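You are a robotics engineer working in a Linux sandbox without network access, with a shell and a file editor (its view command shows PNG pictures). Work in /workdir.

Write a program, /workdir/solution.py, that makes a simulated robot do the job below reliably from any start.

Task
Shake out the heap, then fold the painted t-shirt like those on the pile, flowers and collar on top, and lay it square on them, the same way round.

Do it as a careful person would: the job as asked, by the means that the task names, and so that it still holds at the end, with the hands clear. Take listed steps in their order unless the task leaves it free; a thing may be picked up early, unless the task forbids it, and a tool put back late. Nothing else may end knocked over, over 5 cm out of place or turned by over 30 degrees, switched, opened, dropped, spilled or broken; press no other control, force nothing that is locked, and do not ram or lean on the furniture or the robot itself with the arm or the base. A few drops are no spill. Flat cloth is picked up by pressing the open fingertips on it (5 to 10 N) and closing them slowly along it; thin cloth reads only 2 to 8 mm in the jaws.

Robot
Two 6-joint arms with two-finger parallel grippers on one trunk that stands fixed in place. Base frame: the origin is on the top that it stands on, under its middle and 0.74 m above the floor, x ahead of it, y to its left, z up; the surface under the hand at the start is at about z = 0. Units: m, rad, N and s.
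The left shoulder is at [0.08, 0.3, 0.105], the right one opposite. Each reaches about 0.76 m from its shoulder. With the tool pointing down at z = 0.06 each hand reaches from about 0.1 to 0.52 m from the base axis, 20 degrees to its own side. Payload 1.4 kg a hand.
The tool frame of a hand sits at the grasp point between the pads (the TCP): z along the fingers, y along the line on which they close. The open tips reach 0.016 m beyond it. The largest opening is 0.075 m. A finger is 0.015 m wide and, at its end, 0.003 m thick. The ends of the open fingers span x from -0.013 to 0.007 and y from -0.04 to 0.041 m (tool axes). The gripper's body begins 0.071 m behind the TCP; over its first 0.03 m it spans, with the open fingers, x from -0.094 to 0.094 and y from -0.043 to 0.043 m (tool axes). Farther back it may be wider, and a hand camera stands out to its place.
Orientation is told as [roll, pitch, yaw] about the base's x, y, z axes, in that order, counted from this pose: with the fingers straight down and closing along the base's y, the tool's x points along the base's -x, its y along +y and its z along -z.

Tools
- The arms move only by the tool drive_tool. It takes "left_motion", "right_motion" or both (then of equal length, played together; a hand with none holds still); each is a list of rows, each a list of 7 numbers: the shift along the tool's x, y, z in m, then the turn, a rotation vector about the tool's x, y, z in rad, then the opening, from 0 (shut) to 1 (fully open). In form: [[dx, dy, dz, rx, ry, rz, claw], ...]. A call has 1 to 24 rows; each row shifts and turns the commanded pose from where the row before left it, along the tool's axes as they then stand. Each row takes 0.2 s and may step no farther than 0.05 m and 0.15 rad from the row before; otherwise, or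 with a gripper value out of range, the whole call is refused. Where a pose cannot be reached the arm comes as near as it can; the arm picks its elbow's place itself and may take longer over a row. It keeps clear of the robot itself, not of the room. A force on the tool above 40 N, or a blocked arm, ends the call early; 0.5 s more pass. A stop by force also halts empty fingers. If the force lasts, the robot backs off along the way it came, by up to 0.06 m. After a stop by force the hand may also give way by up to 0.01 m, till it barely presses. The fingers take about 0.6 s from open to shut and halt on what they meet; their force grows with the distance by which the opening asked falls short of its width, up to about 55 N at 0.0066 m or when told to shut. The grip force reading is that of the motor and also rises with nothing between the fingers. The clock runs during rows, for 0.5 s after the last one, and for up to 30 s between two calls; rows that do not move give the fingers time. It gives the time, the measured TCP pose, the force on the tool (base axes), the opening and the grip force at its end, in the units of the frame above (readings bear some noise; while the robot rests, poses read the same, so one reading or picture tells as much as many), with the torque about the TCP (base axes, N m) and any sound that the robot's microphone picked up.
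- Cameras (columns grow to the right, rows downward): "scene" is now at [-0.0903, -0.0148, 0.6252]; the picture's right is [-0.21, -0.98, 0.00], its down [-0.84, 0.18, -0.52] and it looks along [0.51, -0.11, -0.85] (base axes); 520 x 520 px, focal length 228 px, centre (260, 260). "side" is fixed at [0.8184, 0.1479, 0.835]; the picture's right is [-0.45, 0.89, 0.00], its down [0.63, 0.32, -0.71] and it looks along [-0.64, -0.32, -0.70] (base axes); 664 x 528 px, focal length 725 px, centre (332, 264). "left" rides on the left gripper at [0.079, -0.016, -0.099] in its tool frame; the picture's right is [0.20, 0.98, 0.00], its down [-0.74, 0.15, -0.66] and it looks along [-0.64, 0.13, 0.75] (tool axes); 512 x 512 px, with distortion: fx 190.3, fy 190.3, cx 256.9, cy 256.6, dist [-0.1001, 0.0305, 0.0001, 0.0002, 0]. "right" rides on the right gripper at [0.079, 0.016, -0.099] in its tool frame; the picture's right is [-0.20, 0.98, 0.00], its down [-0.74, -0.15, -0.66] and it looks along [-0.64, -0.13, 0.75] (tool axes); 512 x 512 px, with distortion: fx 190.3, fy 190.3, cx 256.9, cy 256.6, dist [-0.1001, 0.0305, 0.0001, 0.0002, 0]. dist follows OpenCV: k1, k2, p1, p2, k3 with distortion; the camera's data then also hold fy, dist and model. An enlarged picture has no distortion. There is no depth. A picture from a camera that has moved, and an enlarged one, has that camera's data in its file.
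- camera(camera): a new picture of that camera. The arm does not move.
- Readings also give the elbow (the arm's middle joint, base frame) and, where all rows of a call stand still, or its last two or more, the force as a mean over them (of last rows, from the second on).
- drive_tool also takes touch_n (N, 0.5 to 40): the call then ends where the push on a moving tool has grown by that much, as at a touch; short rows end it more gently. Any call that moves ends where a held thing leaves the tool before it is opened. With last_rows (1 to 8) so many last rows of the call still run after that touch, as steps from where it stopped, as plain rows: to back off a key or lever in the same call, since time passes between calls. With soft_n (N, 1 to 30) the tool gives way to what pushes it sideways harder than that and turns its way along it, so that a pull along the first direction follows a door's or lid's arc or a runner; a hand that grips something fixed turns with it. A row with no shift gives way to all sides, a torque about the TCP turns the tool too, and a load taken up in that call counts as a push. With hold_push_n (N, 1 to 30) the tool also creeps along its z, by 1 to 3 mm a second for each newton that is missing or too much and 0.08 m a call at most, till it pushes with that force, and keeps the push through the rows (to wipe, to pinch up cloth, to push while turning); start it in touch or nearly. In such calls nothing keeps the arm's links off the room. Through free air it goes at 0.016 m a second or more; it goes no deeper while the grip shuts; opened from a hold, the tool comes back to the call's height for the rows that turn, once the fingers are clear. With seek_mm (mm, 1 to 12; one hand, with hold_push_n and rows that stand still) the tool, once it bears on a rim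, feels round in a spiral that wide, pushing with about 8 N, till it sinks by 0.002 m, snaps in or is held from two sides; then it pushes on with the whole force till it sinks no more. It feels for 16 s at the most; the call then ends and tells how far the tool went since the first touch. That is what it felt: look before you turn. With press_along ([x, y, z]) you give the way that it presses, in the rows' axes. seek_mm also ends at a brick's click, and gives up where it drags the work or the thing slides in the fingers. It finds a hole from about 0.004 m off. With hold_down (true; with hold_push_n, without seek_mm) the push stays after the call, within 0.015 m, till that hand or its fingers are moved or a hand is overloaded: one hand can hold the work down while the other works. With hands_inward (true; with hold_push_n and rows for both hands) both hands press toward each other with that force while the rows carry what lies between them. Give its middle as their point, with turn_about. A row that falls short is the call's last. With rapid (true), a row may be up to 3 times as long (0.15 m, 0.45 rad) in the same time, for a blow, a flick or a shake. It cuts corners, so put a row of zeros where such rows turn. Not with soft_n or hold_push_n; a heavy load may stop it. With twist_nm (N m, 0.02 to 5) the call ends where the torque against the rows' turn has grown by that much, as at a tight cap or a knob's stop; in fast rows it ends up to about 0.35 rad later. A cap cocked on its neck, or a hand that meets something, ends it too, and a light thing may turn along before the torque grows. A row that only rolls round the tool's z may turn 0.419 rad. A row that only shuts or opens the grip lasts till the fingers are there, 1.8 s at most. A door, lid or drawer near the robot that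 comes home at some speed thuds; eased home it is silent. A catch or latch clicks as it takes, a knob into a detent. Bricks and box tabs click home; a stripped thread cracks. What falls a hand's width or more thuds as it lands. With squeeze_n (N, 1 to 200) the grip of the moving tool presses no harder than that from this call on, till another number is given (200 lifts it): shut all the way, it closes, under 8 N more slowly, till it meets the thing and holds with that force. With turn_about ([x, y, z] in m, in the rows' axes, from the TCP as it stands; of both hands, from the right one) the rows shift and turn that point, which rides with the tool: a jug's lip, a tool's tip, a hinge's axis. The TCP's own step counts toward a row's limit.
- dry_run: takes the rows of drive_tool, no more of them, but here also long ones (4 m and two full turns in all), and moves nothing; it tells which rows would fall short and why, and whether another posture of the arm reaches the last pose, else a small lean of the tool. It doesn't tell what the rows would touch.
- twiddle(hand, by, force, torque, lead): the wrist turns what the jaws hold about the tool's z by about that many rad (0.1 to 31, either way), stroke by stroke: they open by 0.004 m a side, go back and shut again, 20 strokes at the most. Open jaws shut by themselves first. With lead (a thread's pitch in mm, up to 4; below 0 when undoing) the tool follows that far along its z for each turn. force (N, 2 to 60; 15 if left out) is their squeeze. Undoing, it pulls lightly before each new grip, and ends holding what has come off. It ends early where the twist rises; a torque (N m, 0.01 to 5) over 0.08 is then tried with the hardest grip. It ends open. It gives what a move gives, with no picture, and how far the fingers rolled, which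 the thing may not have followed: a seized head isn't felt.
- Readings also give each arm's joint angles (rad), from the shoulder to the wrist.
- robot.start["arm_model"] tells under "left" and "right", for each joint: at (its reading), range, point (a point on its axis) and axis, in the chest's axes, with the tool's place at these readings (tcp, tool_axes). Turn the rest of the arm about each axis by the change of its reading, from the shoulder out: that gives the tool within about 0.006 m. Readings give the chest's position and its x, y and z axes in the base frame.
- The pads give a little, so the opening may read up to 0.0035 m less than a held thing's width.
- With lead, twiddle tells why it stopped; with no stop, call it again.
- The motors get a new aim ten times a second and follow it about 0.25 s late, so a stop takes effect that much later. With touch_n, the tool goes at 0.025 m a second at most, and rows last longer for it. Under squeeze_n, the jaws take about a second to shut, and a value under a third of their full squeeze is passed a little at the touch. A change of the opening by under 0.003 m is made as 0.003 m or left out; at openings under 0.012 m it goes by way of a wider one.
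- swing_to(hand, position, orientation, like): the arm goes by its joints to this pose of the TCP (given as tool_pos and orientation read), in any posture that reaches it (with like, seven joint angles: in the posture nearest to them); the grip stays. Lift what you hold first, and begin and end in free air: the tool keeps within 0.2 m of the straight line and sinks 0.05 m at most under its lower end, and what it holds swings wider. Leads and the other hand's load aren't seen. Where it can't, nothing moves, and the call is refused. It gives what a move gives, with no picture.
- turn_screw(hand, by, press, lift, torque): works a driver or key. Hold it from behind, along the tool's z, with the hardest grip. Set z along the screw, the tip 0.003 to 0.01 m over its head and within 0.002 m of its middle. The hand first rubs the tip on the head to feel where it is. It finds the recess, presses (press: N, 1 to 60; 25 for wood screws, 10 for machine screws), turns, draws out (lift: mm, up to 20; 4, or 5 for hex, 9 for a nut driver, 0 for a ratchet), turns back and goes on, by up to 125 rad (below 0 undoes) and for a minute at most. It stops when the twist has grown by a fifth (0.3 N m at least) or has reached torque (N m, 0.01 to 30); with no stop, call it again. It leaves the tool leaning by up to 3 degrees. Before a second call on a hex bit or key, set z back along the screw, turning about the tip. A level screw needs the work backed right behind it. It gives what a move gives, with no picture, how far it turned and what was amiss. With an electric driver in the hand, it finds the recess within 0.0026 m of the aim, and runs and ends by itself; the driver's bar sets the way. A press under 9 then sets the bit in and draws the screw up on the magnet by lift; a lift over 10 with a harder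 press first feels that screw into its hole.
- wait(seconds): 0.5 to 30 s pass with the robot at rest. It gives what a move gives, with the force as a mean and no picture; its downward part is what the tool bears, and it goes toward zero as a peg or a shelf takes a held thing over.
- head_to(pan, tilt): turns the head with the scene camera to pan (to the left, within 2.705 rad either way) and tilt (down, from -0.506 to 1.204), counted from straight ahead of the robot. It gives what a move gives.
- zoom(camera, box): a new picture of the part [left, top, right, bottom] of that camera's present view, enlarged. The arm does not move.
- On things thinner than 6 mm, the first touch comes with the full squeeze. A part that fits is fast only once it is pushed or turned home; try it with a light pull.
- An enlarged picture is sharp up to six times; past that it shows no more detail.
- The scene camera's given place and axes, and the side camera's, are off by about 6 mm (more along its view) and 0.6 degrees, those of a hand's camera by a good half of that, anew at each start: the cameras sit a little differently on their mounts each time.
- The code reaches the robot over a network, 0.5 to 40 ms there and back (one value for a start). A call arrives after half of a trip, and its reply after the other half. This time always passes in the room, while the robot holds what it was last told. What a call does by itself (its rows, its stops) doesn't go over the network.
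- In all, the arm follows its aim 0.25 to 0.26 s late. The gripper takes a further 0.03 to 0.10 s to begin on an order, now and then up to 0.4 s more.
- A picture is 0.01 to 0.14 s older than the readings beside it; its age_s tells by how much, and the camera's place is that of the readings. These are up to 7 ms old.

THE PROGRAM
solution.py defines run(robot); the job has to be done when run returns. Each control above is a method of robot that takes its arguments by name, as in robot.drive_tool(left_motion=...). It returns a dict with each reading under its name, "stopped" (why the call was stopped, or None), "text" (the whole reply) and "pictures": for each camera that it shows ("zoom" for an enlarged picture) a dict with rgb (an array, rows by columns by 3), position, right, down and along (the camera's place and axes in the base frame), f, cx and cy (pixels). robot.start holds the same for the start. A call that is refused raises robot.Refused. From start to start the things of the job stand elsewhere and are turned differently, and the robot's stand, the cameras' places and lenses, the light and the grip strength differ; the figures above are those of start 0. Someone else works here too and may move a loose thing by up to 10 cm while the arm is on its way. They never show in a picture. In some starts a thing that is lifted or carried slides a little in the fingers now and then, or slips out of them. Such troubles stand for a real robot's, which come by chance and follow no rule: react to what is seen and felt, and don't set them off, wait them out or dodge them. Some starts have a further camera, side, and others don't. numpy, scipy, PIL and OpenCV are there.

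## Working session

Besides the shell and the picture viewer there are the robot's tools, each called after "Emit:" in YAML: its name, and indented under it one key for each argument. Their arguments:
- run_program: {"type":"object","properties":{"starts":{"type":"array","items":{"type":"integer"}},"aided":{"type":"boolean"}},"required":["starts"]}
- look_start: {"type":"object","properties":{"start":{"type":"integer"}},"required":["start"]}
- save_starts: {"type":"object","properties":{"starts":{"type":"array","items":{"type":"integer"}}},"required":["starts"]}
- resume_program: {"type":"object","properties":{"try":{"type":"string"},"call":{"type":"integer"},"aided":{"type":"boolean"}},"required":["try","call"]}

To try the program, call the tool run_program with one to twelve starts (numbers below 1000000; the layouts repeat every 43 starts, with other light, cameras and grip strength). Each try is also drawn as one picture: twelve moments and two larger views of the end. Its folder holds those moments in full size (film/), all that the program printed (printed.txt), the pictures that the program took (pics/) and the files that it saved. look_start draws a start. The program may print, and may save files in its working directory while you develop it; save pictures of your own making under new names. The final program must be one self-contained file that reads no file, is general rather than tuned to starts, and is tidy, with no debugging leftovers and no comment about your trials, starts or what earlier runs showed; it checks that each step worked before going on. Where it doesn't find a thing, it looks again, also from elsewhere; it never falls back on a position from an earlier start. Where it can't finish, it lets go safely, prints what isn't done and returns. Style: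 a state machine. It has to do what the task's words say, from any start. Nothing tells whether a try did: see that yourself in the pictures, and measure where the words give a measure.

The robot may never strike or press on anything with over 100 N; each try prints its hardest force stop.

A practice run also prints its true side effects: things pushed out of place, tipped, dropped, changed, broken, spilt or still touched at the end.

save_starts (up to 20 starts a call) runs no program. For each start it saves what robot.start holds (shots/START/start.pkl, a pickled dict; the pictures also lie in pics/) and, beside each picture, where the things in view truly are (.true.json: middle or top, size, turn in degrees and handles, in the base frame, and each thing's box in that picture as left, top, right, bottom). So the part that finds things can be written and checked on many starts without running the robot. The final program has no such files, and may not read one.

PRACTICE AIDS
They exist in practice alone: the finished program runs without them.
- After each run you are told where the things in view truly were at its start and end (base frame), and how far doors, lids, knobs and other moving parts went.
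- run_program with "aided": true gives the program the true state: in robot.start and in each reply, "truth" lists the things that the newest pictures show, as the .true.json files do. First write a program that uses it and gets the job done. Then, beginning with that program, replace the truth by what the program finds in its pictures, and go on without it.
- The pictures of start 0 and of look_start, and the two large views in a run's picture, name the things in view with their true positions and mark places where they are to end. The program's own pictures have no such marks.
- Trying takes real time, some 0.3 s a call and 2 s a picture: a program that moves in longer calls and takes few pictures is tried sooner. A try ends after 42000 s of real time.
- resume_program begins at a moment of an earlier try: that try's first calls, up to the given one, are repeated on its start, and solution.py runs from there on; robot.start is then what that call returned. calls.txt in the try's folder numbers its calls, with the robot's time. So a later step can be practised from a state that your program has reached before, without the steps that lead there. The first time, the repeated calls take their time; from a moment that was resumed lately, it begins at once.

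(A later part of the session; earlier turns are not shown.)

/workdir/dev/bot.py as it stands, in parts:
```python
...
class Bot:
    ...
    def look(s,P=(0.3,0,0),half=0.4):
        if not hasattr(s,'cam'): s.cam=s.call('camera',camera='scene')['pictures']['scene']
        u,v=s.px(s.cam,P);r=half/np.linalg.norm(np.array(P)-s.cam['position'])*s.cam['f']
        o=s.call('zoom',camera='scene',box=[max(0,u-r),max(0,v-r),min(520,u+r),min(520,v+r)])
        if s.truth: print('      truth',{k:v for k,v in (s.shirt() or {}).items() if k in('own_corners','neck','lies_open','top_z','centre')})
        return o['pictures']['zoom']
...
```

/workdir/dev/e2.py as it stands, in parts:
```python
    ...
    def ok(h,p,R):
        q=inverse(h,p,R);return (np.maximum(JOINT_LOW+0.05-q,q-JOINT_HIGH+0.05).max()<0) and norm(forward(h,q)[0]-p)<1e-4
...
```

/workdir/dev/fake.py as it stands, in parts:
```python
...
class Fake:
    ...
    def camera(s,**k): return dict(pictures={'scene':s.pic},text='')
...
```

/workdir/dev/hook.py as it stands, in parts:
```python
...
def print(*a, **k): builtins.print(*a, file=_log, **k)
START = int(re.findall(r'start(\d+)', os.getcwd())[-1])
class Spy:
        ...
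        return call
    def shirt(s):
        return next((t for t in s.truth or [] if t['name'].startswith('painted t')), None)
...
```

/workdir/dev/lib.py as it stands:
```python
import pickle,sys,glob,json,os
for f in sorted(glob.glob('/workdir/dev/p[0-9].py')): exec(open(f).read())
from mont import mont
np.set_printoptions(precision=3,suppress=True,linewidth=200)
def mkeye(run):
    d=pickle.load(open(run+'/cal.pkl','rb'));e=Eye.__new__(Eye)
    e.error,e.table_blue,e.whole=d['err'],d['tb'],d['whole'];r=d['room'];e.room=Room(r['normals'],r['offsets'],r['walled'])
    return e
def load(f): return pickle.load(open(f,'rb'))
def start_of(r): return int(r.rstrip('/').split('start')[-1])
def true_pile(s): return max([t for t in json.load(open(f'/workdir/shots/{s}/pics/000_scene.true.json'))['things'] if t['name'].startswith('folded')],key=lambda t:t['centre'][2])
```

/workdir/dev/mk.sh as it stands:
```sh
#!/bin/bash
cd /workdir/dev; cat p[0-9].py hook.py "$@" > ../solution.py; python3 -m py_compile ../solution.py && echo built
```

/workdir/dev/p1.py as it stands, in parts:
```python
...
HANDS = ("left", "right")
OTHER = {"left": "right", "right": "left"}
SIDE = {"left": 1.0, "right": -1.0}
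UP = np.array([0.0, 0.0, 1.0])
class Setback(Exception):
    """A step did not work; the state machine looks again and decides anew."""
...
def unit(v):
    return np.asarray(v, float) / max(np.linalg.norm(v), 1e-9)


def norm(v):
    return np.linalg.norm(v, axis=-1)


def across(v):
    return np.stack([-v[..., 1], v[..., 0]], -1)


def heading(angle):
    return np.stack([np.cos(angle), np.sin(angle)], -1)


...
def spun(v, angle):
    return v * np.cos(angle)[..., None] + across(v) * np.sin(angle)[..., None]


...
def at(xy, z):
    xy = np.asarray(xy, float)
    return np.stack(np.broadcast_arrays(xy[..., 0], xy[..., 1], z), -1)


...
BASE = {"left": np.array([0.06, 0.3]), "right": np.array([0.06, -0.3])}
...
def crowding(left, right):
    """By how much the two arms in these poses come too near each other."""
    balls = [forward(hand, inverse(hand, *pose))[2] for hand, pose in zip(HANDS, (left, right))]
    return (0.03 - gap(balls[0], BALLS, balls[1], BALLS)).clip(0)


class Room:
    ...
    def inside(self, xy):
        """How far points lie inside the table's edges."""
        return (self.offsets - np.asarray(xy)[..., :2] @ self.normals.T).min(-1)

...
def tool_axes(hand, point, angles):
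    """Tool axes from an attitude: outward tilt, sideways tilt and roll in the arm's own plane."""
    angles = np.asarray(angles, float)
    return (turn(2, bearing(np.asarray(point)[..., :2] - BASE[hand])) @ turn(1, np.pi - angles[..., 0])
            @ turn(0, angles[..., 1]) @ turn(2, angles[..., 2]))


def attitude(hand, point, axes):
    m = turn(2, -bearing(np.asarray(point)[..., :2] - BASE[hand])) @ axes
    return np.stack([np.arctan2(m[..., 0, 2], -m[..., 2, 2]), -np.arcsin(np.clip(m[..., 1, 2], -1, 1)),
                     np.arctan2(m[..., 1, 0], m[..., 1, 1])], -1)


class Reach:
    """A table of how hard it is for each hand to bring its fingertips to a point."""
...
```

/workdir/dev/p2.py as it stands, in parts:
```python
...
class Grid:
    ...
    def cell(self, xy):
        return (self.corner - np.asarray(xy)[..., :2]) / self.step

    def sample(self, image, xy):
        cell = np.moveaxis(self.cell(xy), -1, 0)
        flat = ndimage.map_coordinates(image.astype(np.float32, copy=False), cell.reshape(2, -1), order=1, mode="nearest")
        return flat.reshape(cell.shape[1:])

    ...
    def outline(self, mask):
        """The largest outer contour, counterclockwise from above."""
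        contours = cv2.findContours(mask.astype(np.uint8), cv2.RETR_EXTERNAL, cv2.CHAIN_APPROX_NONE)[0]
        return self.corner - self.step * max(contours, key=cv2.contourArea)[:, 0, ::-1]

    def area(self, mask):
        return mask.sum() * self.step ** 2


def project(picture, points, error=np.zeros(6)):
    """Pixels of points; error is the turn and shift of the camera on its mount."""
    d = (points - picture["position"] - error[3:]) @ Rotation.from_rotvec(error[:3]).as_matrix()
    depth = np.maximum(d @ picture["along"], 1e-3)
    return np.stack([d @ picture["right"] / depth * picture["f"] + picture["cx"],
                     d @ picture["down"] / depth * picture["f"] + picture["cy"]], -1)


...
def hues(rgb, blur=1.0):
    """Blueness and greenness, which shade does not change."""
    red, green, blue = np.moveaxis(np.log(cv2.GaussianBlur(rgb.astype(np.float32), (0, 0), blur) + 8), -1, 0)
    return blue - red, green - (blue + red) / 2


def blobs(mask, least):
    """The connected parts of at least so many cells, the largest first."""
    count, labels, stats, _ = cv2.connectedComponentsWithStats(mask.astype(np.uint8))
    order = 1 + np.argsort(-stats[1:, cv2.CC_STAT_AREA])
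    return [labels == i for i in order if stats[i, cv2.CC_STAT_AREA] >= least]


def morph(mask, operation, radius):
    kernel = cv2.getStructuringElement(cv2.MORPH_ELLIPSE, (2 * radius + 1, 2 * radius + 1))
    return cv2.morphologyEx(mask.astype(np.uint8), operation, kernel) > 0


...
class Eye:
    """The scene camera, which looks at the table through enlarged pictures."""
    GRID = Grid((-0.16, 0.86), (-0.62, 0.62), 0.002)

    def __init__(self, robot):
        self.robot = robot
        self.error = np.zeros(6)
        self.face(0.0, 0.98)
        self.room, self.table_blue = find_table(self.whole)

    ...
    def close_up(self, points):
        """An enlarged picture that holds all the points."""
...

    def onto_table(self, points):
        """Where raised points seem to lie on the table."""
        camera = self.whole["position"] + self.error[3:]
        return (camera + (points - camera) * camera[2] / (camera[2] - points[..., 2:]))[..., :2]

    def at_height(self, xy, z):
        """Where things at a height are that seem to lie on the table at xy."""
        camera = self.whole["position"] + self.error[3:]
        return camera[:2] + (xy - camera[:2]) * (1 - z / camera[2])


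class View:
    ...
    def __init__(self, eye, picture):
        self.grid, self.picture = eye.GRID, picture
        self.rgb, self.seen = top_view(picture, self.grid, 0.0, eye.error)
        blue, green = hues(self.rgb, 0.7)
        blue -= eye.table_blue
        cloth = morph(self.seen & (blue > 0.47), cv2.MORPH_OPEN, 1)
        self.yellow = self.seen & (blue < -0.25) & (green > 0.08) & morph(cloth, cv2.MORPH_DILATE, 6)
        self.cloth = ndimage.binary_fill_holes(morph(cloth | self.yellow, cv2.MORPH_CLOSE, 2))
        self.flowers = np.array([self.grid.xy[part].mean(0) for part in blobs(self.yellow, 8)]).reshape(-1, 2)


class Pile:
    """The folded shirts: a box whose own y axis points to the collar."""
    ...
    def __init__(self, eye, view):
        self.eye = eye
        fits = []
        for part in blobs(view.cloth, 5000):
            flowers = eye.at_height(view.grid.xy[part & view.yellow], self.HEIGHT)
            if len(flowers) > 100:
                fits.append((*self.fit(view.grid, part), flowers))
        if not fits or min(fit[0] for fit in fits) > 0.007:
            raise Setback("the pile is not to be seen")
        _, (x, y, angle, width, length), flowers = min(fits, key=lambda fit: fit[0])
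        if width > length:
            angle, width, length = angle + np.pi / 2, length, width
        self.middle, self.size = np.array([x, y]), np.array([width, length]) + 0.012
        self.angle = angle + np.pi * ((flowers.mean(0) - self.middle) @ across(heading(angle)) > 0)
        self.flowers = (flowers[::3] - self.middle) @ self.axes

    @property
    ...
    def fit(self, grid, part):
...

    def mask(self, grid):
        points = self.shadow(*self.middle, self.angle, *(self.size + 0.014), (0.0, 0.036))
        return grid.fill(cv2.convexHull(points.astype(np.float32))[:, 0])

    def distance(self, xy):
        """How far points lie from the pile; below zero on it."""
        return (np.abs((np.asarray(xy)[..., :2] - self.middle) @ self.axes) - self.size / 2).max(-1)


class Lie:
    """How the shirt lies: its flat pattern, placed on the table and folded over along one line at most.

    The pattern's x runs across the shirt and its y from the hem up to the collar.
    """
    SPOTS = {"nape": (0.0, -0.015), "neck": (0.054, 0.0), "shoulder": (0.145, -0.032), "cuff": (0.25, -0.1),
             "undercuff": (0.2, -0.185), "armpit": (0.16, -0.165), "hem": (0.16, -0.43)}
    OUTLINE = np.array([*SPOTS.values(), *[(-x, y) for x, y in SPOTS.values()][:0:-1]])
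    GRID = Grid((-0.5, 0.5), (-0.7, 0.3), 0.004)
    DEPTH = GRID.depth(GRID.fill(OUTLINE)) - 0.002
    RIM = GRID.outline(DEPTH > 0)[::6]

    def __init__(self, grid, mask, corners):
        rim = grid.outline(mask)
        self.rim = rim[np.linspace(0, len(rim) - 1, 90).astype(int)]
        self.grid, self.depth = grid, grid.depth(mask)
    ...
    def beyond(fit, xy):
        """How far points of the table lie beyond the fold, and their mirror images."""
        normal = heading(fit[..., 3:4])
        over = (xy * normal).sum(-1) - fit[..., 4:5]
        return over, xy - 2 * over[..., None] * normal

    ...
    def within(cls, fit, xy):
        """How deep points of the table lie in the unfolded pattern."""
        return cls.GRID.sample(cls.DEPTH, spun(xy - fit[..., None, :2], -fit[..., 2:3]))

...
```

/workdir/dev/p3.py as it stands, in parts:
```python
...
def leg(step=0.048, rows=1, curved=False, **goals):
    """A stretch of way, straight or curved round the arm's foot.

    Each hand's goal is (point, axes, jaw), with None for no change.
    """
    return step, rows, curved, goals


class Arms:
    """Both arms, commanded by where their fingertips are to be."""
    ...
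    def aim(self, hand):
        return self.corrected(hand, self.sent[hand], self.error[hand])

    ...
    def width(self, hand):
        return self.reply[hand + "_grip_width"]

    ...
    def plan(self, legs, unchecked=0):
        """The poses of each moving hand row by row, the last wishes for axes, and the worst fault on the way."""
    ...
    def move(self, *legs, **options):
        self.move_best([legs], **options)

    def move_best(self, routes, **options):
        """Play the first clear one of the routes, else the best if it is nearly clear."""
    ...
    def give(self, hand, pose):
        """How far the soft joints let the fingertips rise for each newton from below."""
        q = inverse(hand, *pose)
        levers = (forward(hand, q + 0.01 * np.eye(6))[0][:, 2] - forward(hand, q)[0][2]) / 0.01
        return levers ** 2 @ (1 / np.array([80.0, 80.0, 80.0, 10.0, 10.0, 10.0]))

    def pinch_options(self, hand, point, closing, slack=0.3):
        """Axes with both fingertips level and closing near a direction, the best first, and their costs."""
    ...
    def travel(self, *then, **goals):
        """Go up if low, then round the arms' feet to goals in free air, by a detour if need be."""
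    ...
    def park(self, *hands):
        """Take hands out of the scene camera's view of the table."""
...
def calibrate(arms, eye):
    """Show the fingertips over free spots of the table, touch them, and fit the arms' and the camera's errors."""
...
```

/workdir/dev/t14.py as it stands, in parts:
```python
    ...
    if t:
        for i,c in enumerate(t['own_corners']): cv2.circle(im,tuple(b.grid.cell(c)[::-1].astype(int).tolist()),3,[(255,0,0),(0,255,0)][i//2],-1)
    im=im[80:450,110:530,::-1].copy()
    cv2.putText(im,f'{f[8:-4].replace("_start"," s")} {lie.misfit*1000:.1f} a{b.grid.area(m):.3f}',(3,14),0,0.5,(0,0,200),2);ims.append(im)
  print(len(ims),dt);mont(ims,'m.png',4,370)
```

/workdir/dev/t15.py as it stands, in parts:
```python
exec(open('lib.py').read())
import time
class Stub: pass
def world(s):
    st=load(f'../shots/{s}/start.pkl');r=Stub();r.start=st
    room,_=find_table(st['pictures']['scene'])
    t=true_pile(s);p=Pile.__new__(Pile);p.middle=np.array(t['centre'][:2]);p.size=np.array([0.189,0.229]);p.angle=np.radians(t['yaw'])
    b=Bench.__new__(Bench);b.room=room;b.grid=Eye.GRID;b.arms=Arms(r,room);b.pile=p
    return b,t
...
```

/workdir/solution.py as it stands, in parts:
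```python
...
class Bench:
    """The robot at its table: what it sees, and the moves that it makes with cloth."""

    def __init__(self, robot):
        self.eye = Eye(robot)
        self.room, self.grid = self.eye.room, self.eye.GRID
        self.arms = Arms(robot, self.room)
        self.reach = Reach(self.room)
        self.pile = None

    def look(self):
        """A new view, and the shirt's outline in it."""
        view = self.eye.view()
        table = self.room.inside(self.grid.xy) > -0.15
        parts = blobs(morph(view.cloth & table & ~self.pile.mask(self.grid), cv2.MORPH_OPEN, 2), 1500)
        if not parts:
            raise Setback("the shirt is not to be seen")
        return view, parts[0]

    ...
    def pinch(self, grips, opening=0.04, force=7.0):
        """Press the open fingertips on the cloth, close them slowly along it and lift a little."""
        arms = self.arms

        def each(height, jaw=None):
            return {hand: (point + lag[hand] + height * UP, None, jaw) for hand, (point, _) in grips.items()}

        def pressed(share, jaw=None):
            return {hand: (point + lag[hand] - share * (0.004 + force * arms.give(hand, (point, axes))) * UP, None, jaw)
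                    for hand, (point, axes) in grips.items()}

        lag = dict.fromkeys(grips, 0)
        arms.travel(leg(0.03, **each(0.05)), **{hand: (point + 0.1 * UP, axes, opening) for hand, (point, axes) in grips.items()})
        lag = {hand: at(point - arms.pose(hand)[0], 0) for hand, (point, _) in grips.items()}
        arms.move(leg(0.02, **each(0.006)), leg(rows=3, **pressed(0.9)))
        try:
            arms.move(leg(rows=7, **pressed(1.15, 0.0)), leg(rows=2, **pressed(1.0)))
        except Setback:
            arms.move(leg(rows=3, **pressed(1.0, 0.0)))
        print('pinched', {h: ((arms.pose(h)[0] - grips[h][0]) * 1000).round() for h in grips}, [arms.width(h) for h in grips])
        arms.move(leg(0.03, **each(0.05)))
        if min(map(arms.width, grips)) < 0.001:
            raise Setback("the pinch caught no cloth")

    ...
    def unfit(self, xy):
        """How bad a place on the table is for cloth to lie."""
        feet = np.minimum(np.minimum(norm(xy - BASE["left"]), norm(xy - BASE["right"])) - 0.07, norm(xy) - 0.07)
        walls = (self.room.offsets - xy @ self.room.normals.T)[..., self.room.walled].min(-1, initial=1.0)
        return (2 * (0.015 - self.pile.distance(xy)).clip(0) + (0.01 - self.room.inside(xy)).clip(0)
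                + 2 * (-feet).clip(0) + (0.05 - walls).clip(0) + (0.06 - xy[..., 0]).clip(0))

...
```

```bash
cd /workdir/dev && python3 - <<'EOF'
s=open('p2.py').read()
s=s.replace('''    def onto_table(self, points):''','''    def sees_flowers(self, points):
        """Whether there is yellow paint about the points."""
        picture = self.close_up(points)
        columns, rows = project(picture, points, self.error).T
        blue, green = (ndimage.map_coordinates(hue, [rows, columns], order=1) for hue in hues(picture["rgb"]))
        blue -= self.table_blue
        return np.mean((blue < -0.25) & (green > 0.08)) > 0.01 and np.mean(blue > 0.47) > 0.5

    def onto_table(self, points):''')
s=s.replace('''        self.flowers = np.array([self.grid.xy[part].mean(0) for part in blobs(self.yellow, 8)]).reshape(-1, 2)
''','')
s=s.replace('''        self.flowers = (flowers[::3] - self.middle) @ self.axes
''','''        self.flowers = (flowers[::len(flowers) // 80] - self.middle) @ self.axes
''')
s=s.replace('''    def mask(self, grid):
        points = self.shadow''','''    def follow(self, view):
        """Find the pile again by its flowers, in case it has been moved; gives the share of them that shows."""
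        yellow = cv2.GaussianBlur(view.yellow.astype(np.float32), (0, 0), 1.0)

        def shown(poses):
            flowers = poses[:, None, :2] + spun(self.flowers, poses[:, 2:])
            return view.grid.sample(yellow, self.eye.onto_table(at(flowers, self.HEIGHT))).mean(1)

        pose = np.r_[self.middle, self.angle]
        searches = [np.mgrid[-0.009:0.01:0.0015, -0.009:0.01:0.0015, -0.1:0.11:0.025]]
        if shown(pose[None])[0] < 0.55:
            searches.insert(0, np.mgrid[-0.128:0.13:0.008, -0.128:0.13:0.008, -0.6:0.61:0.15])
        for steps in searches:
            poses = pose + steps.reshape(3, -1).T
            shares = shown(poses)
            pose = poses[shares.argmax()]
        if shares.max() > 0.6:
            self.middle, self.angle = pose[:2], pose[2]
        return shares.max()

    def mask(self, grid):
        points = self.shadow''')
open('p2.py','w').write(s)
EOF
cat > p4.py <<'EOF'


# ---------------------------------------------------------- handling cloth

class Sight:
    """The shirt in one view: its cells, the tips of its outline, and whether it shows flowers."""

    def __init__(self, view, mask):
        self.view, self.grid, self.mask = view, view.grid, mask
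        self.middle = self.grid.xy[mask].mean(0)
        self.flowers = self.grid.xy[mask & view.yellow]
        self.rim = self.grid.outline(mask)
        disc = np.mgrid[-1:1.01:0.2, -1:1.01:0.2].reshape(2, -1).T
        disc = disc[norm(disc) < 1.01] * 0.04
        covered = self.grid.sample(mask, self.rim[:, None] + disc)
        share = ndimage.uniform_filter1d(covered.mean(1), 5, mode="wrap")
        peaks = np.flatnonzero((share == ndimage.minimum_filter1d(share, 25, mode="wrap")) & (share < 0.43))
        self.corners = []
        for i in peaks[np.argsort(share[peaks])]:
            if all(norm(self.rim[i] - corner[0]) > 0.015 for corner in self.corners):
                self.corners.append((self.rim[i], unit(covered[i] @ disc), share[i]))


class Site:
    """A place and direction on the table at which a move, told in its own frame, is made."""

    def __init__(self, origin, angle):
        self.origin, self.angle = origin, np.asarray(angle)

    def __call__(self, points):
        points = np.asarray(points, float)
        if self.angle.ndim:
            points = points[..., None, :]
        return at(self.origin + spun(points[..., :2], self.angle), points[..., 2])


class Bench:
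    """The robot at its table: what it sees, and the moves that it makes with cloth."""

    def __init__(self, robot):
        self.eye = Eye(robot)
        self.room, self.grid = self.eye.room, self.eye.GRID
        self.arms = Arms(robot, self.room)
        self.reach = Reach(self.room)
        self.pile = None
        self.holding = set()

    def look(self):
        view = self.eye.view()
        self.pile.follow(view)
        table = self.room.inside(self.grid.xy) > -0.15
        parts = blobs(morph(view.cloth & table & ~self.pile.mask(self.grid), cv2.MORPH_OPEN, 2), 1500)
        if not parts:
            raise Setback("the shirt is not to be seen")
        return Sight(view, parts[0])

    def grips(self, spots, slack=0.6):
        """For each hand's (point, way of closing) the pose to pinch in, and what these cost together."""
        options = {hand: (self.arms.aim(hand)[0], self.arms.aim(hand)[1][None], np.zeros(1)) for hand in HANDS}
        for hand, (point, closing) in spots.items():
            axes, costs = self.arms.pinch_options(hand, point, closing, slack)
            risk = 100 * (self.room.inside(point) < 0.02) + 100 * (point[2] < 0.02 and self.pile.distance(point) < 0.025)
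            options[hand] = point, axes[:60], costs[:60] + risk
        left, right = options["left"], options["right"]
        costs = left[2][:, None] + right[2] + 300 * crowding((left[0], left[1][:, None]), (right[0], right[1][None]))
        best = dict(zip(HANDS, np.unravel_index(costs.argmin(), costs.shape)))
        return {hand: (options[hand][0], options[hand][1][best[hand]]) for hand in spots}, costs.min()

    def pinch(self, grips, opening=0.04, force=7.0):
        """Press the open fingertips on the cloth, close them slowly along it and lift a little."""
        arms = self.arms

        def each(height):
            return {hand: (point + lag[hand] + height * UP, None, None) for hand, (point, _) in grips.items()}

        def pressed(share, jaw=None):
            return {hand: (point + lag[hand] - share * (0.004 + force * arms.give(hand, (point, axes))) * UP, None, jaw)
                    for hand, (point, axes) in grips.items()}

        lag = dict.fromkeys(grips, 0)
        arms.travel(leg(0.03, **each(0.05)), **{hand: (point + 0.09 * UP, axes, opening) for hand, (point, axes) in grips.items()})
        lag = {hand: at(point - arms.pose(hand)[0], 0) for hand, (point, _) in grips.items()}
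        self.holding |= set(grips)
        arms.move(leg(0.02, **each(0.006)), leg(rows=3, **pressed(0.9)))
        try:
            arms.move(leg(rows=7, **pressed(1.15, 0.0)), leg(rows=2, **pressed(1.0)))
        except Setback:
            arms.move(leg(rows=3, **pressed(1.0, 0.0)))
        arms.move(leg(0.02, **each(0.03)))
        self.check_hold()

    def check_hold(self):
        if any(self.arms.width(hand) < 0.001 for hand in self.holding):
            raise Setback("a hand holds no cloth")

    def release(self, *hands, rise=0.07):
        arms = self.arms
        arms.move(leg(rows=3, **{hand: (arms.aim(hand)[0] + 0.003 * UP, None, 0.04) for hand in hands}),
                  leg(0.03, **{hand: (arms.aim(hand)[0] + rise * UP, None, None) for hand in hands}))
        self.holding -= set(hands)

    def unfit(self, xy):
        """How bad a place on the table is for cloth to lie."""
        xy = xy[..., :2]
        feet = np.minimum(np.minimum(norm(xy - BASE["left"]), norm(xy - BASE["right"])), norm(xy)) - 0.06
        walls = (self.room.offsets - xy @ self.room.normals.T)[..., self.room.walled].min(-1, initial=1.0)
        room = np.array([self.pile.distance(xy) - 0.01, feet, self.room.inside(xy), walls - 0.03, xy[..., 0] - 0.04])
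        return (30 * (-room).clip(0) + 2 * (0.04 - room).clip(0, 0.04)).sum(0)

    def sites(self, ways, cloth, angles, later):
        """Sites at which the hands can follow their ways, the cloth finds room and later points are in reach."""
        x, y, angle = (a.ravel() for a in np.meshgrid(np.arange(0.12, 0.56, 0.015), np.arange(-0.33, 0.34, 0.015), angles))
        origin, costs = np.c_[x, y], 0.5 * np.hypot(x - 0.3, y)

        def reaching(site, points):
            return sum(self.reach.cost(hand, site(each)).max(0) for hand, each in points.items())

        def crowded(site):
            points = {hand: site(ways[hand]) if hand in ways else self.arms.aim(hand)[0] for hand in HANDS}
            return 50 * crowding(*[(point, self.holding_axes(hand, point)) for hand, point in points.items()]).max(0)

        for term, keep in ((lambda site: reaching(site, {hand: way[[0, -1]] for hand, way in ways.items()}), 12000),
                           (lambda site: reaching(site, ways) + reaching(site, later) + self.unfit(site(cloth)).sum(0), 500),
                           (crowded, 500)):
            costs = costs + term(Site(origin, angle))
            best = np.argsort(costs)[:keep]
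            origin, angle, costs = origin[best], angle[best], costs[best]
        for _ in range(6):
            best = costs.argmin()
            yield Site(origin[best], angle[best]), costs[best]
            costs = costs + 0.5 * (norm(origin - origin[best]) + 0.2 * np.abs(angle - angle[best]) < 0.04)

    def site(self, ways, cloth, angles, later):
        """The best of the sites whose ways the arms can really take."""
        tried = []
        for site, cost in self.sites(ways, np.array(cloth), np.radians(angles), later):
            fault = self.arms.plan(self.along({hand: site(way) for hand, way in ways.items()}), 1)[2]
            tried.append((cost + 200 * fault, site))
            if fault < 0.002:
                break
        return min(tried, key=lambda each: each[0])[1]

    @staticmethod
    def holding_axes(hand, point):
        """Axes for hanging cloth, the fingers pointing the more outward the higher and farther they are."""
        tilt = np.minimum(2.4 * point[..., 2] + 3 * (norm(point[..., :2] - BASE[hand]) - 0.48).clip(0), 1.3)
        return tool_axes(hand, point, tilt[..., None] * [1, 0, 0])

    def along(self, ways, step=0.06, curved=False):
        """Legs that take held cloth through each hand's points."""
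        return [leg(step, curved=curved, **{hand: (point, self.holding_axes(hand, point), None) for hand, point in zip(ways, points)})
                for points in zip(*ways.values())]

    def hoist(self, ways):
        """Lift held cloth to the first points of the ways, straight or else by going up them backward."""
        heres = {hand: self.arms.aim(hand)[0] for hand in ways}
        last = len(next(iter(ways.values()))) - 1
        routes = []
        for join in dict.fromkeys((0, 1, last // 2, last)):
            for rise in (0.12, 0.04):
                first = {hand: (at(here + 0.15 * (ways[hand][join] - here), here[2] + rise), None, None) for hand, here in heres.items()}
                routes.append([leg(0.07, **first), *self.along({hand: way[join::-1] for hand, way in ways.items()}, 0.07)])
        self.arms.move_best(routes)
        self.check_hold()

    def shake(self, ways, times=2):
        """Jerk the hanging cloth down and up along the first stretch of the ways."""
        dips = {hand: [way[0] + 0.13 * unit(way[1] - way[0]), way[0]] for hand, way in ways.items()}
        rest = leg(**{hand: (None, None, None) for hand in ways})
        self.arms.move(*[*self.along(dips, 0.14), rest] * times)
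        self.check_hold()

    def draw(self, ways, step=0.06):
        """Lay hanging cloth down by drawing it along the table."""
        self.arms.move(*self.along({hand: way[1:] for hand, way in ways.items()}, step))
        self.check_hold()

    def fold(self, grips, ends, arch):
        """Pinch, carry the pinched points over in an arch to their ends, and let go."""
        self.pinch(grips)
        legs = []
        for angle in np.radians([50, 80, 110, 140, 180]):
            goals = {}
            for hand, (point, _) in grips.items():
                height = 0.02 + arch * np.sin(angle) * norm(ends[hand] - point[:2]) / 2
                goals[hand] = at(point[:2] + (ends[hand] - point[:2]) * (1 - np.cos(angle)) / 2, height), None, None
            legs.append(leg(0.04, **goals))
        self.arms.move(*legs)
        self.check_hold()
        self.release(*grips)

    def put_down(self):
        """Lower whatever the hands hold toward the middle of the table and let it go."""
        arms = self.arms
        heres = {hand: arms.aim(hand)[0] for hand in self.holding}
        if any(here[2] > 0.12 and arms.width(hand) > 0.001 for hand, here in heres.items()):
            spots = {hand: np.array([0.28, 0.12 * SIDE[hand] * (len(heres) - 1), 0.1]) for hand in heres}
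            arms.move_best([self.along({hand: [at(here + share * (spots[hand] - here), 0.1), spots[hand]]
                                        for hand, here in heres.items()}) for share in (0.9, 0.5, 0.0)])
        if heres:
            self.release(*heres, rise=0.04)
EOF
cat > p5.py <<'EOF'


# ----------------------------------------------------------------- the job

class Job(Bench):
    """The state machine: each state is a method that gives the next one."""
    FOLD = 0.092
    HOLD = "cuff"

    def __init__(self, robot):
        super().__init__(robot)
        self.face_down = False
        self.tried = []

    def survey(self):
        self.arms.park()
        calibrate(self.arms, self.eye)
        self.pile = Pile(self.eye, self.eye.view())
        return self.judge

    def recover(self):
        self.put_down()
        return self.judge

    def judge(self):
        """Look how the shirt lies and choose what to do with it."""
        self.arms.park()
        self.sight = sight = self.look()
        self.lie = lie = Lie(self.grid, sight.mask, sight.corners)
        if lie.misfit > 0.0075:
            return self.shake_out
        if self.face_down and lie.side_fold() is not None:
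            return self.fold_side
        return self.spread

    # Shaking out: the lowest point of hanging cloth is one of its corners, and the lowest point
    # when it hangs by that one is the corner across from it.

    def pinch_corner(self, corners, hands, inset=0.02):
        """Pinch the first of the corners that one of the hands can take; gives that hand."""
        for point, inward, _ in corners:
            spot = at(point + inset * inward, 0), across(inward)
            grips, cost = min((self.grips({hand: spot}) for hand in hands), key=lambda each: each[1])
            if cost < 4:
                self.tried.append(point)
                self.pinch(grips)
                return next(iter(grips))
        raise Setback("no corner of the shirt is in reach")

    def trail(self, hand):
        """Hang the shirt from one hand, shake it, lay its tail on the table and pinch that with the other."""
        way = np.linspace([0.0, 0.0, 0.57], [-0.37, 0.0, 0.25], 4)
        tail = np.array([[0.0, 0.0, 0.0], [-0.1, 0.06, 0.0], [-0.1, -0.06, 0.0], [-0.2, 0.0, 0.0], [-0.3, 0.0, 0.0]])
        site = self.site({hand: way}, tail, np.arange(-50, 51, 10) - 90 * SIDE[hand], {OTHER[hand]: tail[:3]})
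        ways = {hand: site(way)}
        self.hoist(ways)
        self.shake(ways)
        self.draw(ways, 0.07)
        corners = [corner for corner in self.look().corners if norm(corner[0] - site.origin) < 0.3]
        self.pinch_corner(sorted(corners, key=lambda corner: 0.1 * corner[2] - corner[0] @ heading(site.angle))[:2], [OTHER[hand]])

    def shake_out(self):
        sight = self.sight
        self.face_down = False

        def rank(corner):
            return corner[2] - norm(corner[0] - sight.middle) + sum(norm(corner[0] - old) < 0.03 for old in self.tried[-4:])

        corners = [(self.eye.at_height(point, 0.015), inward, share) for point, inward, share in sorted(sight.corners, key=rank)]
        hand = self.pinch_corner(corners + [(sight.middle, heading(0.0), 1.0)], HANDS, 0.025)
        self.trail(hand)
        self.release(hand, rise=0.01)
        self.arms.park(hand)
        self.trail(OTHER[hand])
        return self.lay_across

    def lay_across(self):
        """Hang the shirt between two opposite corners, shake it and lay it down doubled."""
        def ways(span):
            return {hand: np.linspace([0.33, SIDE[hand] * span / 2, 0.35], [0.0, SIDE[hand] * span / 2, 0.05], 4) for hand in HANDS}

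        cloth = [(x, side * y, 0) for x, y in ((0.02, 0.08), (0.02, 0.2), (0.14, 0.18), (0.27, 0.12), (0.27, 0.04)) for side in (1, -1)]
        span = 0.49
        site = self.site(ways(span), cloth, np.arange(-80, 81, 8), {})
        self.hoist({hand: site(way) for hand, way in ways(span).items()})
        span -= 2 * max(span - norm(self.arms.pose("left")[0] - self.arms.pose("right")[0]) - 0.012, 0)
        placed = {hand: site(way) for hand, way in ways(span).items()}
        self.shake(placed)
        self.draw(placed)
        self.release(*HANDS)
        return self.judge

    # Spreading and folding

    def spot(self, name, side):
        """Where and how to pinch a point of the pattern, or None if it does not lie free."""
        lie, sight = self.lie, self.sight
        own = np.array(lie.SPOTS[name]) * [side, 1]
        if not lie.lies_free(own):
            return None
        point, inner = lie.placed(lie.fit, np.array([own, own + 0.01 * np.array(lie.INWARD[name]) * [side, 1]]))
        if name == "shoulder":
            point = sight.rim[norm(sight.rim - point).argmin()]
            return at(point + 0.018 * unit(inner - lie.placed(lie.fit, own[None])[0]), 0), across(unit(inner - point))
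        tip, inward, _ = min(sight.corners, key=lambda corner: norm(corner[0] - point))
        return (at(tip + 0.02 * inward, 0), across(inward)) if norm(tip - point) < 0.05 else None

    def spread(self):
        """Hang the shirt by one side, lay it down, and fold that side over in the same move."""
        lie, options = self.lie, []
        for side in (1, -1):
            spots = self.spot("hem", side), self.spot(self.HOLD, side)
            if any(spot is None for spot in spots):
                continue
            middle, inner, chest = np.array([[0.16 * side, -0.27], [0.15 * side, -0.27], [0.0, -0.15]])
            face_up = (len(self.sight.flowers) > 20) == (lie.turned_over(middle) == lie.turned_over(chest))
            if self.face_down is None:
                face_up = lie.turned_over(middle) == lie.turned_over(chest)
            inward = np.diff(lie.placed(lie.fit, np.array([middle, inner])), axis=0)[0]
            for hem_hand in HANDS:
                grips, cost = self.grips({hem_hand: spots[0], OTHER[hem_hand]: spots[1]})
                ahead = across(inward) @ (grips["left"][0] - grips["right"][0])[:2] > 0
                if cost < 8:
                    options.append((0.3 * cost + 2 * (face_up == ahead) + 2.5 * (hem_hand == "left"), hem_hand, grips))
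        if not options:
            return self.shake_out
        _, hem_hand, grips = min(options, key=lambda option: option[0])
        site, ways, overs = self.plan_spread(hem_hand)
        self.face_down = False
        self.pinch(grips)
        self.hoist(ways)
        self.shake(ways)
        chest = np.mgrid[-0.08:0.08:0.008, -0.1:0.06:0.008].reshape(2, -1).T
        hem, top = ways[hem_hand][0], ways[OTHER[hem_hand]][0]
        flowers = self.eye.sees_flowers(top + (chest[:, :1] + 0.11) * unit(hem - top) + (chest[:, 1:] - 0.18) * UP)
        self.draw(ways)
        self.draw(overs, 0.035)
        self.release(*HANDS)
        self.face_down = True if flowers else None
        return self.judge

    def plan_spread(self, hem_hand):
        """The site for the shirt's middle, and the hands' ways down and then back over the fold."""
        top = -SIDE[hem_hand]
        hem = [(0.27, -0.13, 0.47), (0.13, -0.155, 0.325), (0.0, -0.18, 0.175), (-0.125, -0.2, 0.035), (-0.085, -0.2, 0.05), (-0.045, -0.2, 0.02)]
        if self.HOLD == "cuff":
            other = [(0.205, 0.185, 0.47), (0.09, 0.16, 0.355), (-0.025, 0.135, 0.24), (-0.135, 0.11, 0.125), (-0.03, 0.11, 0.11), (0.04, 0.11, 0.025)]
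        else:
            hem = [(0.27, -0.2, 0.42), (0.14, -0.2, 0.29), (0.01, -0.2, 0.16)] + hem[3:]
            other = [(x + 0.0, 0.175, z) for x, _, z in hem[:3]] + [(-0.115, 0.17, 0.03), (-0.085, 0.17, 0.04), (-0.055, 0.17, 0.02)]
        ways = {hem_hand: np.array(hem) * [1, top, 1], OTHER[hem_hand]: np.array(other) * [1, top, 1]}
        cloth = np.array([(-0.09, 0.215), (-0.09, 0), (-0.09, -0.215), (0.03, -0.215), (0.16, -0.215), (0.16, -0.14), (0.16, -0.07),
                          (0.16, 0.0), (0.2, 0.03), (0.25, 0.115), (0.15, 0.18), (0.03, 0.215)]) * [1, top]
        later = {hem_hand: np.array([[0.146, -0.2 * top, 0]]), OTHER[hem_hand]: np.array([[0.23, 0.11 * top, 0]])}
        site = self.site(ways, at(cloth, 0), np.arange(-60, 91, 5), later)
        return site, {hand: site(way[:4]) for hand, way in ways.items()}, {hand: site(way[3:]) for hand, way in ways.items()}

    def fold_side(self):
        """Fold the second side over, along a line at the pile's width from the first fold."""
        lie = self.lie
        spots = [self.spot(name, -lie.side_fold()) for name in ("hem", "cuff")]
        if any(spot is None for spot in spots):
            return self.spread
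        grips, cost = min((self.grips(dict(zip(HANDS, order))) for order in (spots, spots[::-1])), key=lambda each: each[1])
        if cost > 8:
            return self.spread
        normal, line = heading(lie.fit[3]), lie.fit[4] - 2 * self.FOLD
        ends = {hand: point[:2] + (2 * (line - point[:2] @ normal) - 0.007) * normal for hand, (point, _) in grips.items()}
        self.collar = np.diff(lie.placed(lie.fit, np.array([[0, -0.4], [0, 0.0]])), axis=0)[0]
        self.face_down = False
        self.fold(grips, ends, 0.6)
        return self.fold_half

    def fold_half(self):
        self.arms.park()
        self.look()
        return None
EOF
python3 - <<'EOF'
s=open('p2.py').read()
s=s.replace('''    OUTLINE = np.array([*SPOTS''','''    INWARD = {"shoulder": (-0.44, -0.9), "cuff": (-0.96, -0.27), "hem": (-0.71, 0.71)}
    OUTLINE = np.array([*SPOTS''')
s+='''
    def unfolded(self, point):
        return spun(point, self.fit[2]) + self.fit[:2]

    def turned_over(self, point):
        return self.beyond(self.fit, self.unfolded(point)[None])[0][0] > 0

    def lies_free(self, point):
        """Whether a point of the pattern has no other layer over or under it."""
        over, mirrored = self.beyond(self.fit, self.unfolded(point)[None])
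        return abs(over[0]) < 0.05 or self.within(self.fit, mirrored)[0] < -0.012

    def side_fold(self):
        """The side (1 or -1) that is folded over about as far as on the pile, or None."""
        normal = heading(self.fit[3] - self.fit[2])
        offset = self.fit[4] - heading(self.fit[3]) @ self.fit[:2]
        if abs(normal[0]) < 0.9:
            return None
        places = (offset - normal[1] * np.array([0.0, -0.43])) / normal[0]
        return np.sign(places[0]) if np.abs(np.abs(places) - 0.092).max() < 0.03 else None
'''
open('p2.py','w').write(s)
EOF
cat > e3.py <<'EOF'
def _mark(im,g,lie):
    P=lambda c:np.round(g.cell(c)[...,::-1]).astype(np.int32)
    for p in P(lie.placed(lie.fit,lie.RIM)): cv2.circle(im,tuple(p.tolist()),1,(255,255,0),-1)
class Dev(Job):
    def __init__(s,robot):
        s.robot=robot;super().__init__(robot);s.state='start'
    def look(s):
        g=super().look();t=s.robot.shirt()
        im=g.view.rgb.copy();P=lambda c:tuple(s.grid.cell(c)[::-1].astype(int).tolist())
        for c,d,_ in g.corners: cv2.circle(im,P(c),7,(255,0,255),1)
        cv2.drawContours(im,cv2.findContours(s.pile.mask(s.grid).astype('u1'),0,1)[0],-1,(0,255,0),1)
        txt=''
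        if s.state=='judge' and s.grid.area(g.mask)>0.05:
            lie=Lie(s.grid,g.mask,g.corners);_mark(im,s.grid,lie);txt=f'{lie.misfit*1000:.1f}'
        if t:
            for i,c in enumerate(t['own_corners']+[t['neck']]): cv2.circle(im,P(c),3,[(255,0,0),(255,0,0),(0,255,0),(0,255,0),(255,255,255)][i],-1)
            print('TRUTH',t['own_corners'],t['neck'],t['lies_open'],t['top_z'])
        print('LOOK',s.state,txt,'area',round(s.grid.area(g.mask),3),'pile',s.pile.middle,round(np.degrees(s.pile.angle)))
        im=im[70:440,110:530].copy();cv2.putText(im,f's{START} {txt}',(290,16),0,0.55,(200,0,0),2)
        keep(s.state,im);keep(s.state,dict(pic=g.view.picture,truth=s.robot.truth,pile={k:v for k,v in vars(s.pile).items() if k!='eye'},n=s.robot.n,face_down=s.face_down))
        return g
    def survey(s):
        out=super().survey();eye,arms=s.eye,s.arms
        pickle.dump(dict(err=eye.error,aerr=arms.error,tb=eye.table_blue,room=vars(eye.room),whole=eye.whole,pile={k:v for k,v in vars(s.pile).items() if k!='eye'}),open('cal.pkl','wb'))
        return out
    def site(s,*a):
        t=time.process_time();o=super().site(*a);print('SITE',o.origin,np.degrees(o.angle).round(),'cpu',round(time.process_time()-t,2));return o
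    def sites(s,*a):
        for o,c in super().sites(*a):
            print('  cand',o.origin,np.degrees(o.angle).round(),round(c,2));yield o,c
    def shake(s,ways,*a):
        super().shake(ways,*a)
        if len(ways)==2: keep('hang',s.robot.camera(camera='scene')['pictures']['scene']['rgb'][:400,60:460])
    def pinch(s,grips,*a,**k):
        print('PINCH',{h:(p[:2],attitude(h,p,R).round(2)) for h,(p,R) in grips.items()});super().pinch(grips,*a,**k)
_plan=Arms.plan
def _logged(s,legs,*a):
    out=_plan(s,legs,*a)
    if out[2]>0.002: print('  fault',round(out[2],3),len(legs),{h:w[-1][0].round(2) for h,w in out[0].items()})
    return out
Arms.plan=_logged
def drive(job,state,steps):
    import traceback
    for _ in range(steps):
        if state is None: break
        job.state=state.__name__;print('STATE',job.state,'call',job.robot.n,'t',job.robot.clock,'wall',round(time.time()-job.robot.t0))
        try: state=state()
        except Setback as e:
            print('SETBACK',e);state=job.recover if job.state!='recover' else None
        except Exception:
            print(traceback.format_exc());break
        if time.time()-job.robot.t0>WALL and job.state=='judge': break
EOF
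cat > e5.py <<'EOF'
WALL=3000
def run(robot):
    job=Dev(Spy(robot));job.HOLD='shoulder' if START in (3,16,21) else 'cuff'
    drive(job,job.survey,14)
EOF
sed -i 's/^    def shirt(s):/    def shirt(s):/' hook.py; ./mk.sh e3.py e5.py; cat > fk.sh <<'EOF'
#!/bin/bash
# usage: fk.sh lines starts...
n=$1; shift
for s in "$@"; do t=$(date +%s); python3 /workdir/dev/fake.py $s 2>&1 | tail -4; echo "== $s $(( $(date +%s)-t ))s"; grep -v '^  \[\|KEEP\|TRUTH\|^LOOK' /tmp/fake_start$s/log.txt | cut -c1-150|head -$n; done
EOF
./fk.sh 34 2 0
```

```text
built
== 2 7s
STATE survey call 2 t 0.0 wall 2
  fault 0.047 3 {'right': array([ 0.2 , -0.23,  0.04])}
  fault 0.047 4 {'right': array([ 0.2 , -0.23,  0.04])}
  fault 0.047 4 {'right': array([ 0.2 , -0.23,  0.04])}
  fault 0.047 4 {'right': array([ 0.2 , -0.23,  0.04])}
  fault 0.047 4 {'right': array([ 0.2 , -0.23,  0.04])}
  fault 0.047 4 {'right': array([ 0.2 , -0.23,  0.04])}
  fault 0.052 3 {'right': array([ 0.34, -0.3 ,  0.04])}
  fault 0.078 4 {'right': array([ 0.34, -0.3 ,  0.04])}
  fault 0.052 4 {'right': array([ 0.34, -0.3 ,  0.04])}
  fault 0.078 4 {'right': array([ 0.34, -0.3 ,  0.04])}
  fault 0.078 4 {'right': array([ 0.34, -0.3 ,  0.04])}
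  fault 0.052 4 {'right': array([ 0.34, -0.3 ,  0.04])}
  fault 0.012 3 {'right': array([ 0.26, -0.19,  0.04])}
  fault 0.012 4 {'right': array([ 0.26, -0.19,  0.04])}
  fault 0.012 4 {'right': array([ 0.26, -0.19,  0.04])}
  fault 0.012 4 {'right': array([ 0.26, -0.19,  0.04])}
  fault 0.025 4 {'right': array([ 0.26, -0.19,  0.04])}
  fault 0.012 4 {'right': array([ 0.26, -0.19,  0.04])}
STATE judge call 72 t 71.1 wall 4
STATE shake_out call 73 t 71.1 wall 4
PINCH {'right': (array([0.1  , 0.086]), array([-0.1 , -0.03,  0.33]))}
  fault 0.006 2 {'right': array([ 0.1 ,  0.09, -0.02])}
  cand [0.3 0. ] 90.0 20.0
  fault 0.142 4 {'right': array([ 0.3 , -0.37,  0.25])}
  cand [0.3 0. ] 70.0 20.0
  fault 0.2 4 {'right': array([ 0.17, -0.35,  0.25])}
  cand [0.3 0. ] 140.0 20.0
  fault 0.083 4 {'right': array([ 0.58, -0.24,  0.25])}
  cand [0.3 0. ] 120.0 20.0
  fault 0.081 4 {'right': array([ 0.49, -0.32,  0.25])}
  cand [0.3   0.015] 110.0 20.01
  fault 0.086 4 {'right': array([ 0.43, -0.33,  0.25])}
  cand [0.3   0.015] 130.0 20.01
== 0 7s
STATE survey call 2 t 0.0 wall 2
STATE judge call 78 t 75.1 wall 4
STATE shake_out call 79 t 75.1 wall 4
PINCH {'right': (array([ 0.29 , -0.152]), array([ 0.  , -0.  , -0.46]))}
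  cand [ 0.135 -0.045] 140.0 13.89
SITE [ 0.135 -0.045] 140.0 cpu 0.04
PINCH {'left': (array([ 0.235, -0.032]), array([ 0.  , -0.  , -0.36]))}
  cand [0.12 0.03] -110.0 13.99
  fault 0.061 4 {'left': array([0.25, 0.38, 0.25])}
  cand [0.12 0.03] -130.0 14.0
SITE [0.12 0.03] -130.0 cpu 0.06
PINCH {'right': (array([ 0.297, -0.161]), array([ 0. , -0. , -0.5]))}
STATE lay_across call 101 t 115.3 wall 4
  cand [ 0.225 -0.06 ] 0.0 0.05
SITE [ 0.225 -0.06 ] 0.0 cpu 0.07
STATE judge call 106 t 123.7 wall 4
STATE shake_out call 108 t 125.4 wall 5
PINCH {'right': (array([ 0.212, -0.084]), array([ 0.  , -0.  ,  0.21]))}
  cand [ 0.135 -0.045] 140.0 13.89
SITE [ 0.135 -0.045] 140.0 cpu 0.04
PINCH {'left': (array([ 0.235, -0.032]), array([ 0.  , -0.  , -0.36]))}
  cand [0.12 0.03] -110.0 13.99
  fault 0.061 4 {'left': array([0.25, 0.38, 0.25])}
  cand [0.12 0.03] -130.0 14.0
SITE [0.12 0.03] -130.0 cpu 0.06
PINCH {'right': (array([ 0.297, -0.161]), array([ 0. , -0. , -0.5]))}
STATE lay_across call 130 t 165.4 wall 5
  cand [ 0.225 -0.06 ] 0.0 0.05
SITE [ 0.225 -0.06 ] 0.0 cpu 0.07
STATE judge call 135 t 173.8 wall 5
STATE shake_out call 137 t 175.5 wall 5
PINCH {'right': (array([0.345, 0.024]), array([ 0.  , -0.  , -0.55]))}
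  fault 0.002 2 {'right': array([ 0.35,  0.02, -0.02])}
  cand [ 0.135 -0.045] 140.0 13.89
```

```bash
cd /workdir/dev && cat > t18.py <<'EOF'
from t15 import *
b,t=world(10)
T=np.arange(-0.8,2.3,0.04)
def win(h,p):
    f=b.room.fault(h,p,tool_axes(h,p,np.c_[T,0*T,0*T]));ok=f<1e-3
    if not ok.any(): return '    --    '
    runs=np.split(T[ok],np.flatnonzero(np.diff(T[ok])>0.05)+1)
    return '|'.join(f'{r[0]:4.1f}..{r[-1]:4.1f}' for r in runs)
for h,sw in(('left',-0.6),('right',0.3),('right',0.6),('right',1.0)):
    print(h,sw)
    for z in(0.57,0.5,0.42,0.33,0.25,0.17,0.1,0.0): print(z,*[win(h,at(BASE[h]+r*heading(sw),z)) for r in np.arange(0.16,0.7,0.06)],sep='  ')
EOF
python3 t18.py
```

```text
left -0.6
0.57      --          --       1.6.. 2.3   1.6.. 2.3   1.6.. 2.3   1.7.. 2.3   1.8.. 2.3   2.0.. 2.3      --    
0.5      --          --       1.3.. 2.3   1.3.. 2.3   1.4.. 2.3   1.5.. 2.3   1.6.. 2.3   1.7.. 2.3   1.9.. 2.3
0.42      --       1.1.. 1.2   1.0.. 2.3   1.0.. 2.3   1.1.. 2.3   1.2.. 2.3   1.3.. 2.3   1.4.. 2.3   1.6.. 2.3
0.33      --       0.8.. 1.2   0.7.. 2.2   0.7.. 2.2   0.8.. 2.2   0.9.. 2.2   1.0.. 2.2   1.2.. 2.2   1.3.. 2.3
0.25   0.6.. 0.7   0.5.. 1.2   0.4.. 1.9   0.4.. 2.0   0.5.. 2.0   0.6.. 2.0   0.8.. 2.0   1.0.. 2.0   1.1.. 2.2
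0.17   0.2.. 0.7   0.1.. 1.2   0.1.. 1.6   0.2.. 1.6   0.2.. 1.8   0.4.. 1.8   0.6.. 1.8   0.8.. 1.9   1.0.. 2.0
0.1  -0.3.. 0.4  -0.2.. 0.7  -0.2.. 1.3  -0.0.. 1.4   0.0.. 1.6   0.2.. 1.6   0.4.. 1.7   0.6.. 1.7   0.8.. 1.7
0.0  -0.7..-0.1  -0.7.. 0.4  -0.5.. 0.9  -0.3.. 0.9  -0.2.. 0.9   0.0.. 0.9   0.2.. 0.9   0.5.. 0.9   0.7.. 0.9
right 0.3
0.57      --          --          --          --          --          --          --          --          --    
0.5      --          --          --          --          --          --          --          --          --    
0.42      --          --          --       2.1.. 2.3      --          --          --       2.2.. 2.3      --    
0.33      --          --          --       2.0.. 2.2      --          --       1.0.. 1.0   1.2.. 1.2| 2.0.. 2.2   1.4.. 2.3
0.25      --          --          --       1.2.. 1.5| 1.7.. 2.0      --       0.6.. 0.6   0.8.. 0.9| 2.0.. 2.0   1.0.. 1.1| 1.8.. 2.0   1.1.. 2.2
0.17      --          --       0.9.. 1.0   1.2.. 1.6   0.2.. 0.3   0.4.. 0.6| 1.8.. 1.8   0.6.. 0.8| 1.7.. 1.8   0.8.. 1.9   1.0.. 2.0
0.1   0.3.. 0.4   0.6.. 0.7  -0.2..-0.2| 0.8.. 1.0  -0.0.. 0.1| 1.2.. 1.4   0.0.. 0.3| 1.6.. 1.6   0.2.. 0.6| 1.5.. 1.6   0.4.. 0.9| 1.3.. 1.7   0.6.. 1.7   0.8.. 1.7
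0.0  -0.7..-0.4  -0.7..-0.2  -0.5.. 0.0  -0.3.. 0.2  -0.2.. 0.5   0.0.. 0.9   0.2.. 0.9   0.5.. 0.9   0.7.. 0.9
right 0.6
0.57      --          --          --          --          --          --       1.8.. 1.8   2.0.. 2.3      --    
0.5      --          --          --          --          --          --       1.6.. 1.6   1.7.. 2.3   1.9.. 2.3
0.42      --          --          --          --          --          --       1.3.. 1.3| 2.3.. 2.3   1.4.. 1.7| 1.9.. 2.3   1.6.. 2.3
0.33      --          --          --          --       0.8.. 0.8   0.9.. 0.9   1.0.. 1.1| 2.1.. 2.2   1.2.. 2.2   1.3.. 2.3
0.25      --          --          --          --       0.5.. 0.6   0.6.. 0.8| 2.0.. 2.0   0.8.. 1.0| 1.8.. 2.0   1.0.. 2.0   1.1.. 2.2
0.17      --          --          --       0.2.. 0.2   0.2.. 0.5   0.4.. 0.7| 1.7.. 1.8   0.6.. 1.1| 1.4.. 1.8   0.8.. 1.9   1.0.. 2.0
0.1      --      -0.2..-0.2  -0.2.. 0.0  -0.0.. 0.2| 1.4.. 1.4   0.0.. 0.5| 1.6.. 1.6   0.2.. 0.8| 1.4.. 1.6   0.4.. 1.7   0.6.. 1.7   0.8.. 1.7
0.0  -0.7..-0.2  -0.7..-0.0  -0.5.. 0.2  -0.3.. 0.4  -0.2.. 0.9   0.0.. 0.9   0.2.. 0.9   0.5.. 0.9   0.7.. 0.9
right 1.0
0.57      --          --          --          --          --          --       1.8.. 1.9   2.0.. 2.3      --    
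0.5      --          --          --          --          --          --       1.6.. 1.6| 2.3.. 2.3   1.7.. 2.3   1.9.. 2.3
0.42      --          --          --          --          --       1.2.. 1.2   1.3.. 1.4| 2.2.. 2.3   1.4.. 2.3   1.6.. 2.3
0.33      --          --          --          --       0.8.. 0.8   0.9.. 1.0   1.0.. 1.2| 2.0.. 2.2   1.2.. 2.2   1.3.. 2.3
0.25      --          --          --          --       0.5.. 0.6   0.6.. 0.8| 1.9.. 2.0   0.8.. 1.2| 1.7.. 2.0   1.0.. 2.0   1.1.. 2.2
0.17      --          --          --       0.2.. 0.3   0.2.. 0.6| 1.8.. 1.8   0.4.. 0.8| 1.6.. 1.8   0.6.. 1.8   0.8.. 1.9   1.0.. 2.0
0.1      --      -0.2..-0.1  -0.2.. 0.1  -0.0.. 0.3   0.0.. 0.6| 1.5.. 1.6   0.2.. 1.6   0.4.. 1.7   0.6.. 1.7   0.8.. 1.7
0.0  -0.7..-0.2  -0.7.. 0.0  -0.5.. 0.3  -0.3.. 0.6  -0.2.. 0.9   0.0.. 0.9   0.2.. 0.9   0.5.. 0.9   0.7.. 0.9
```

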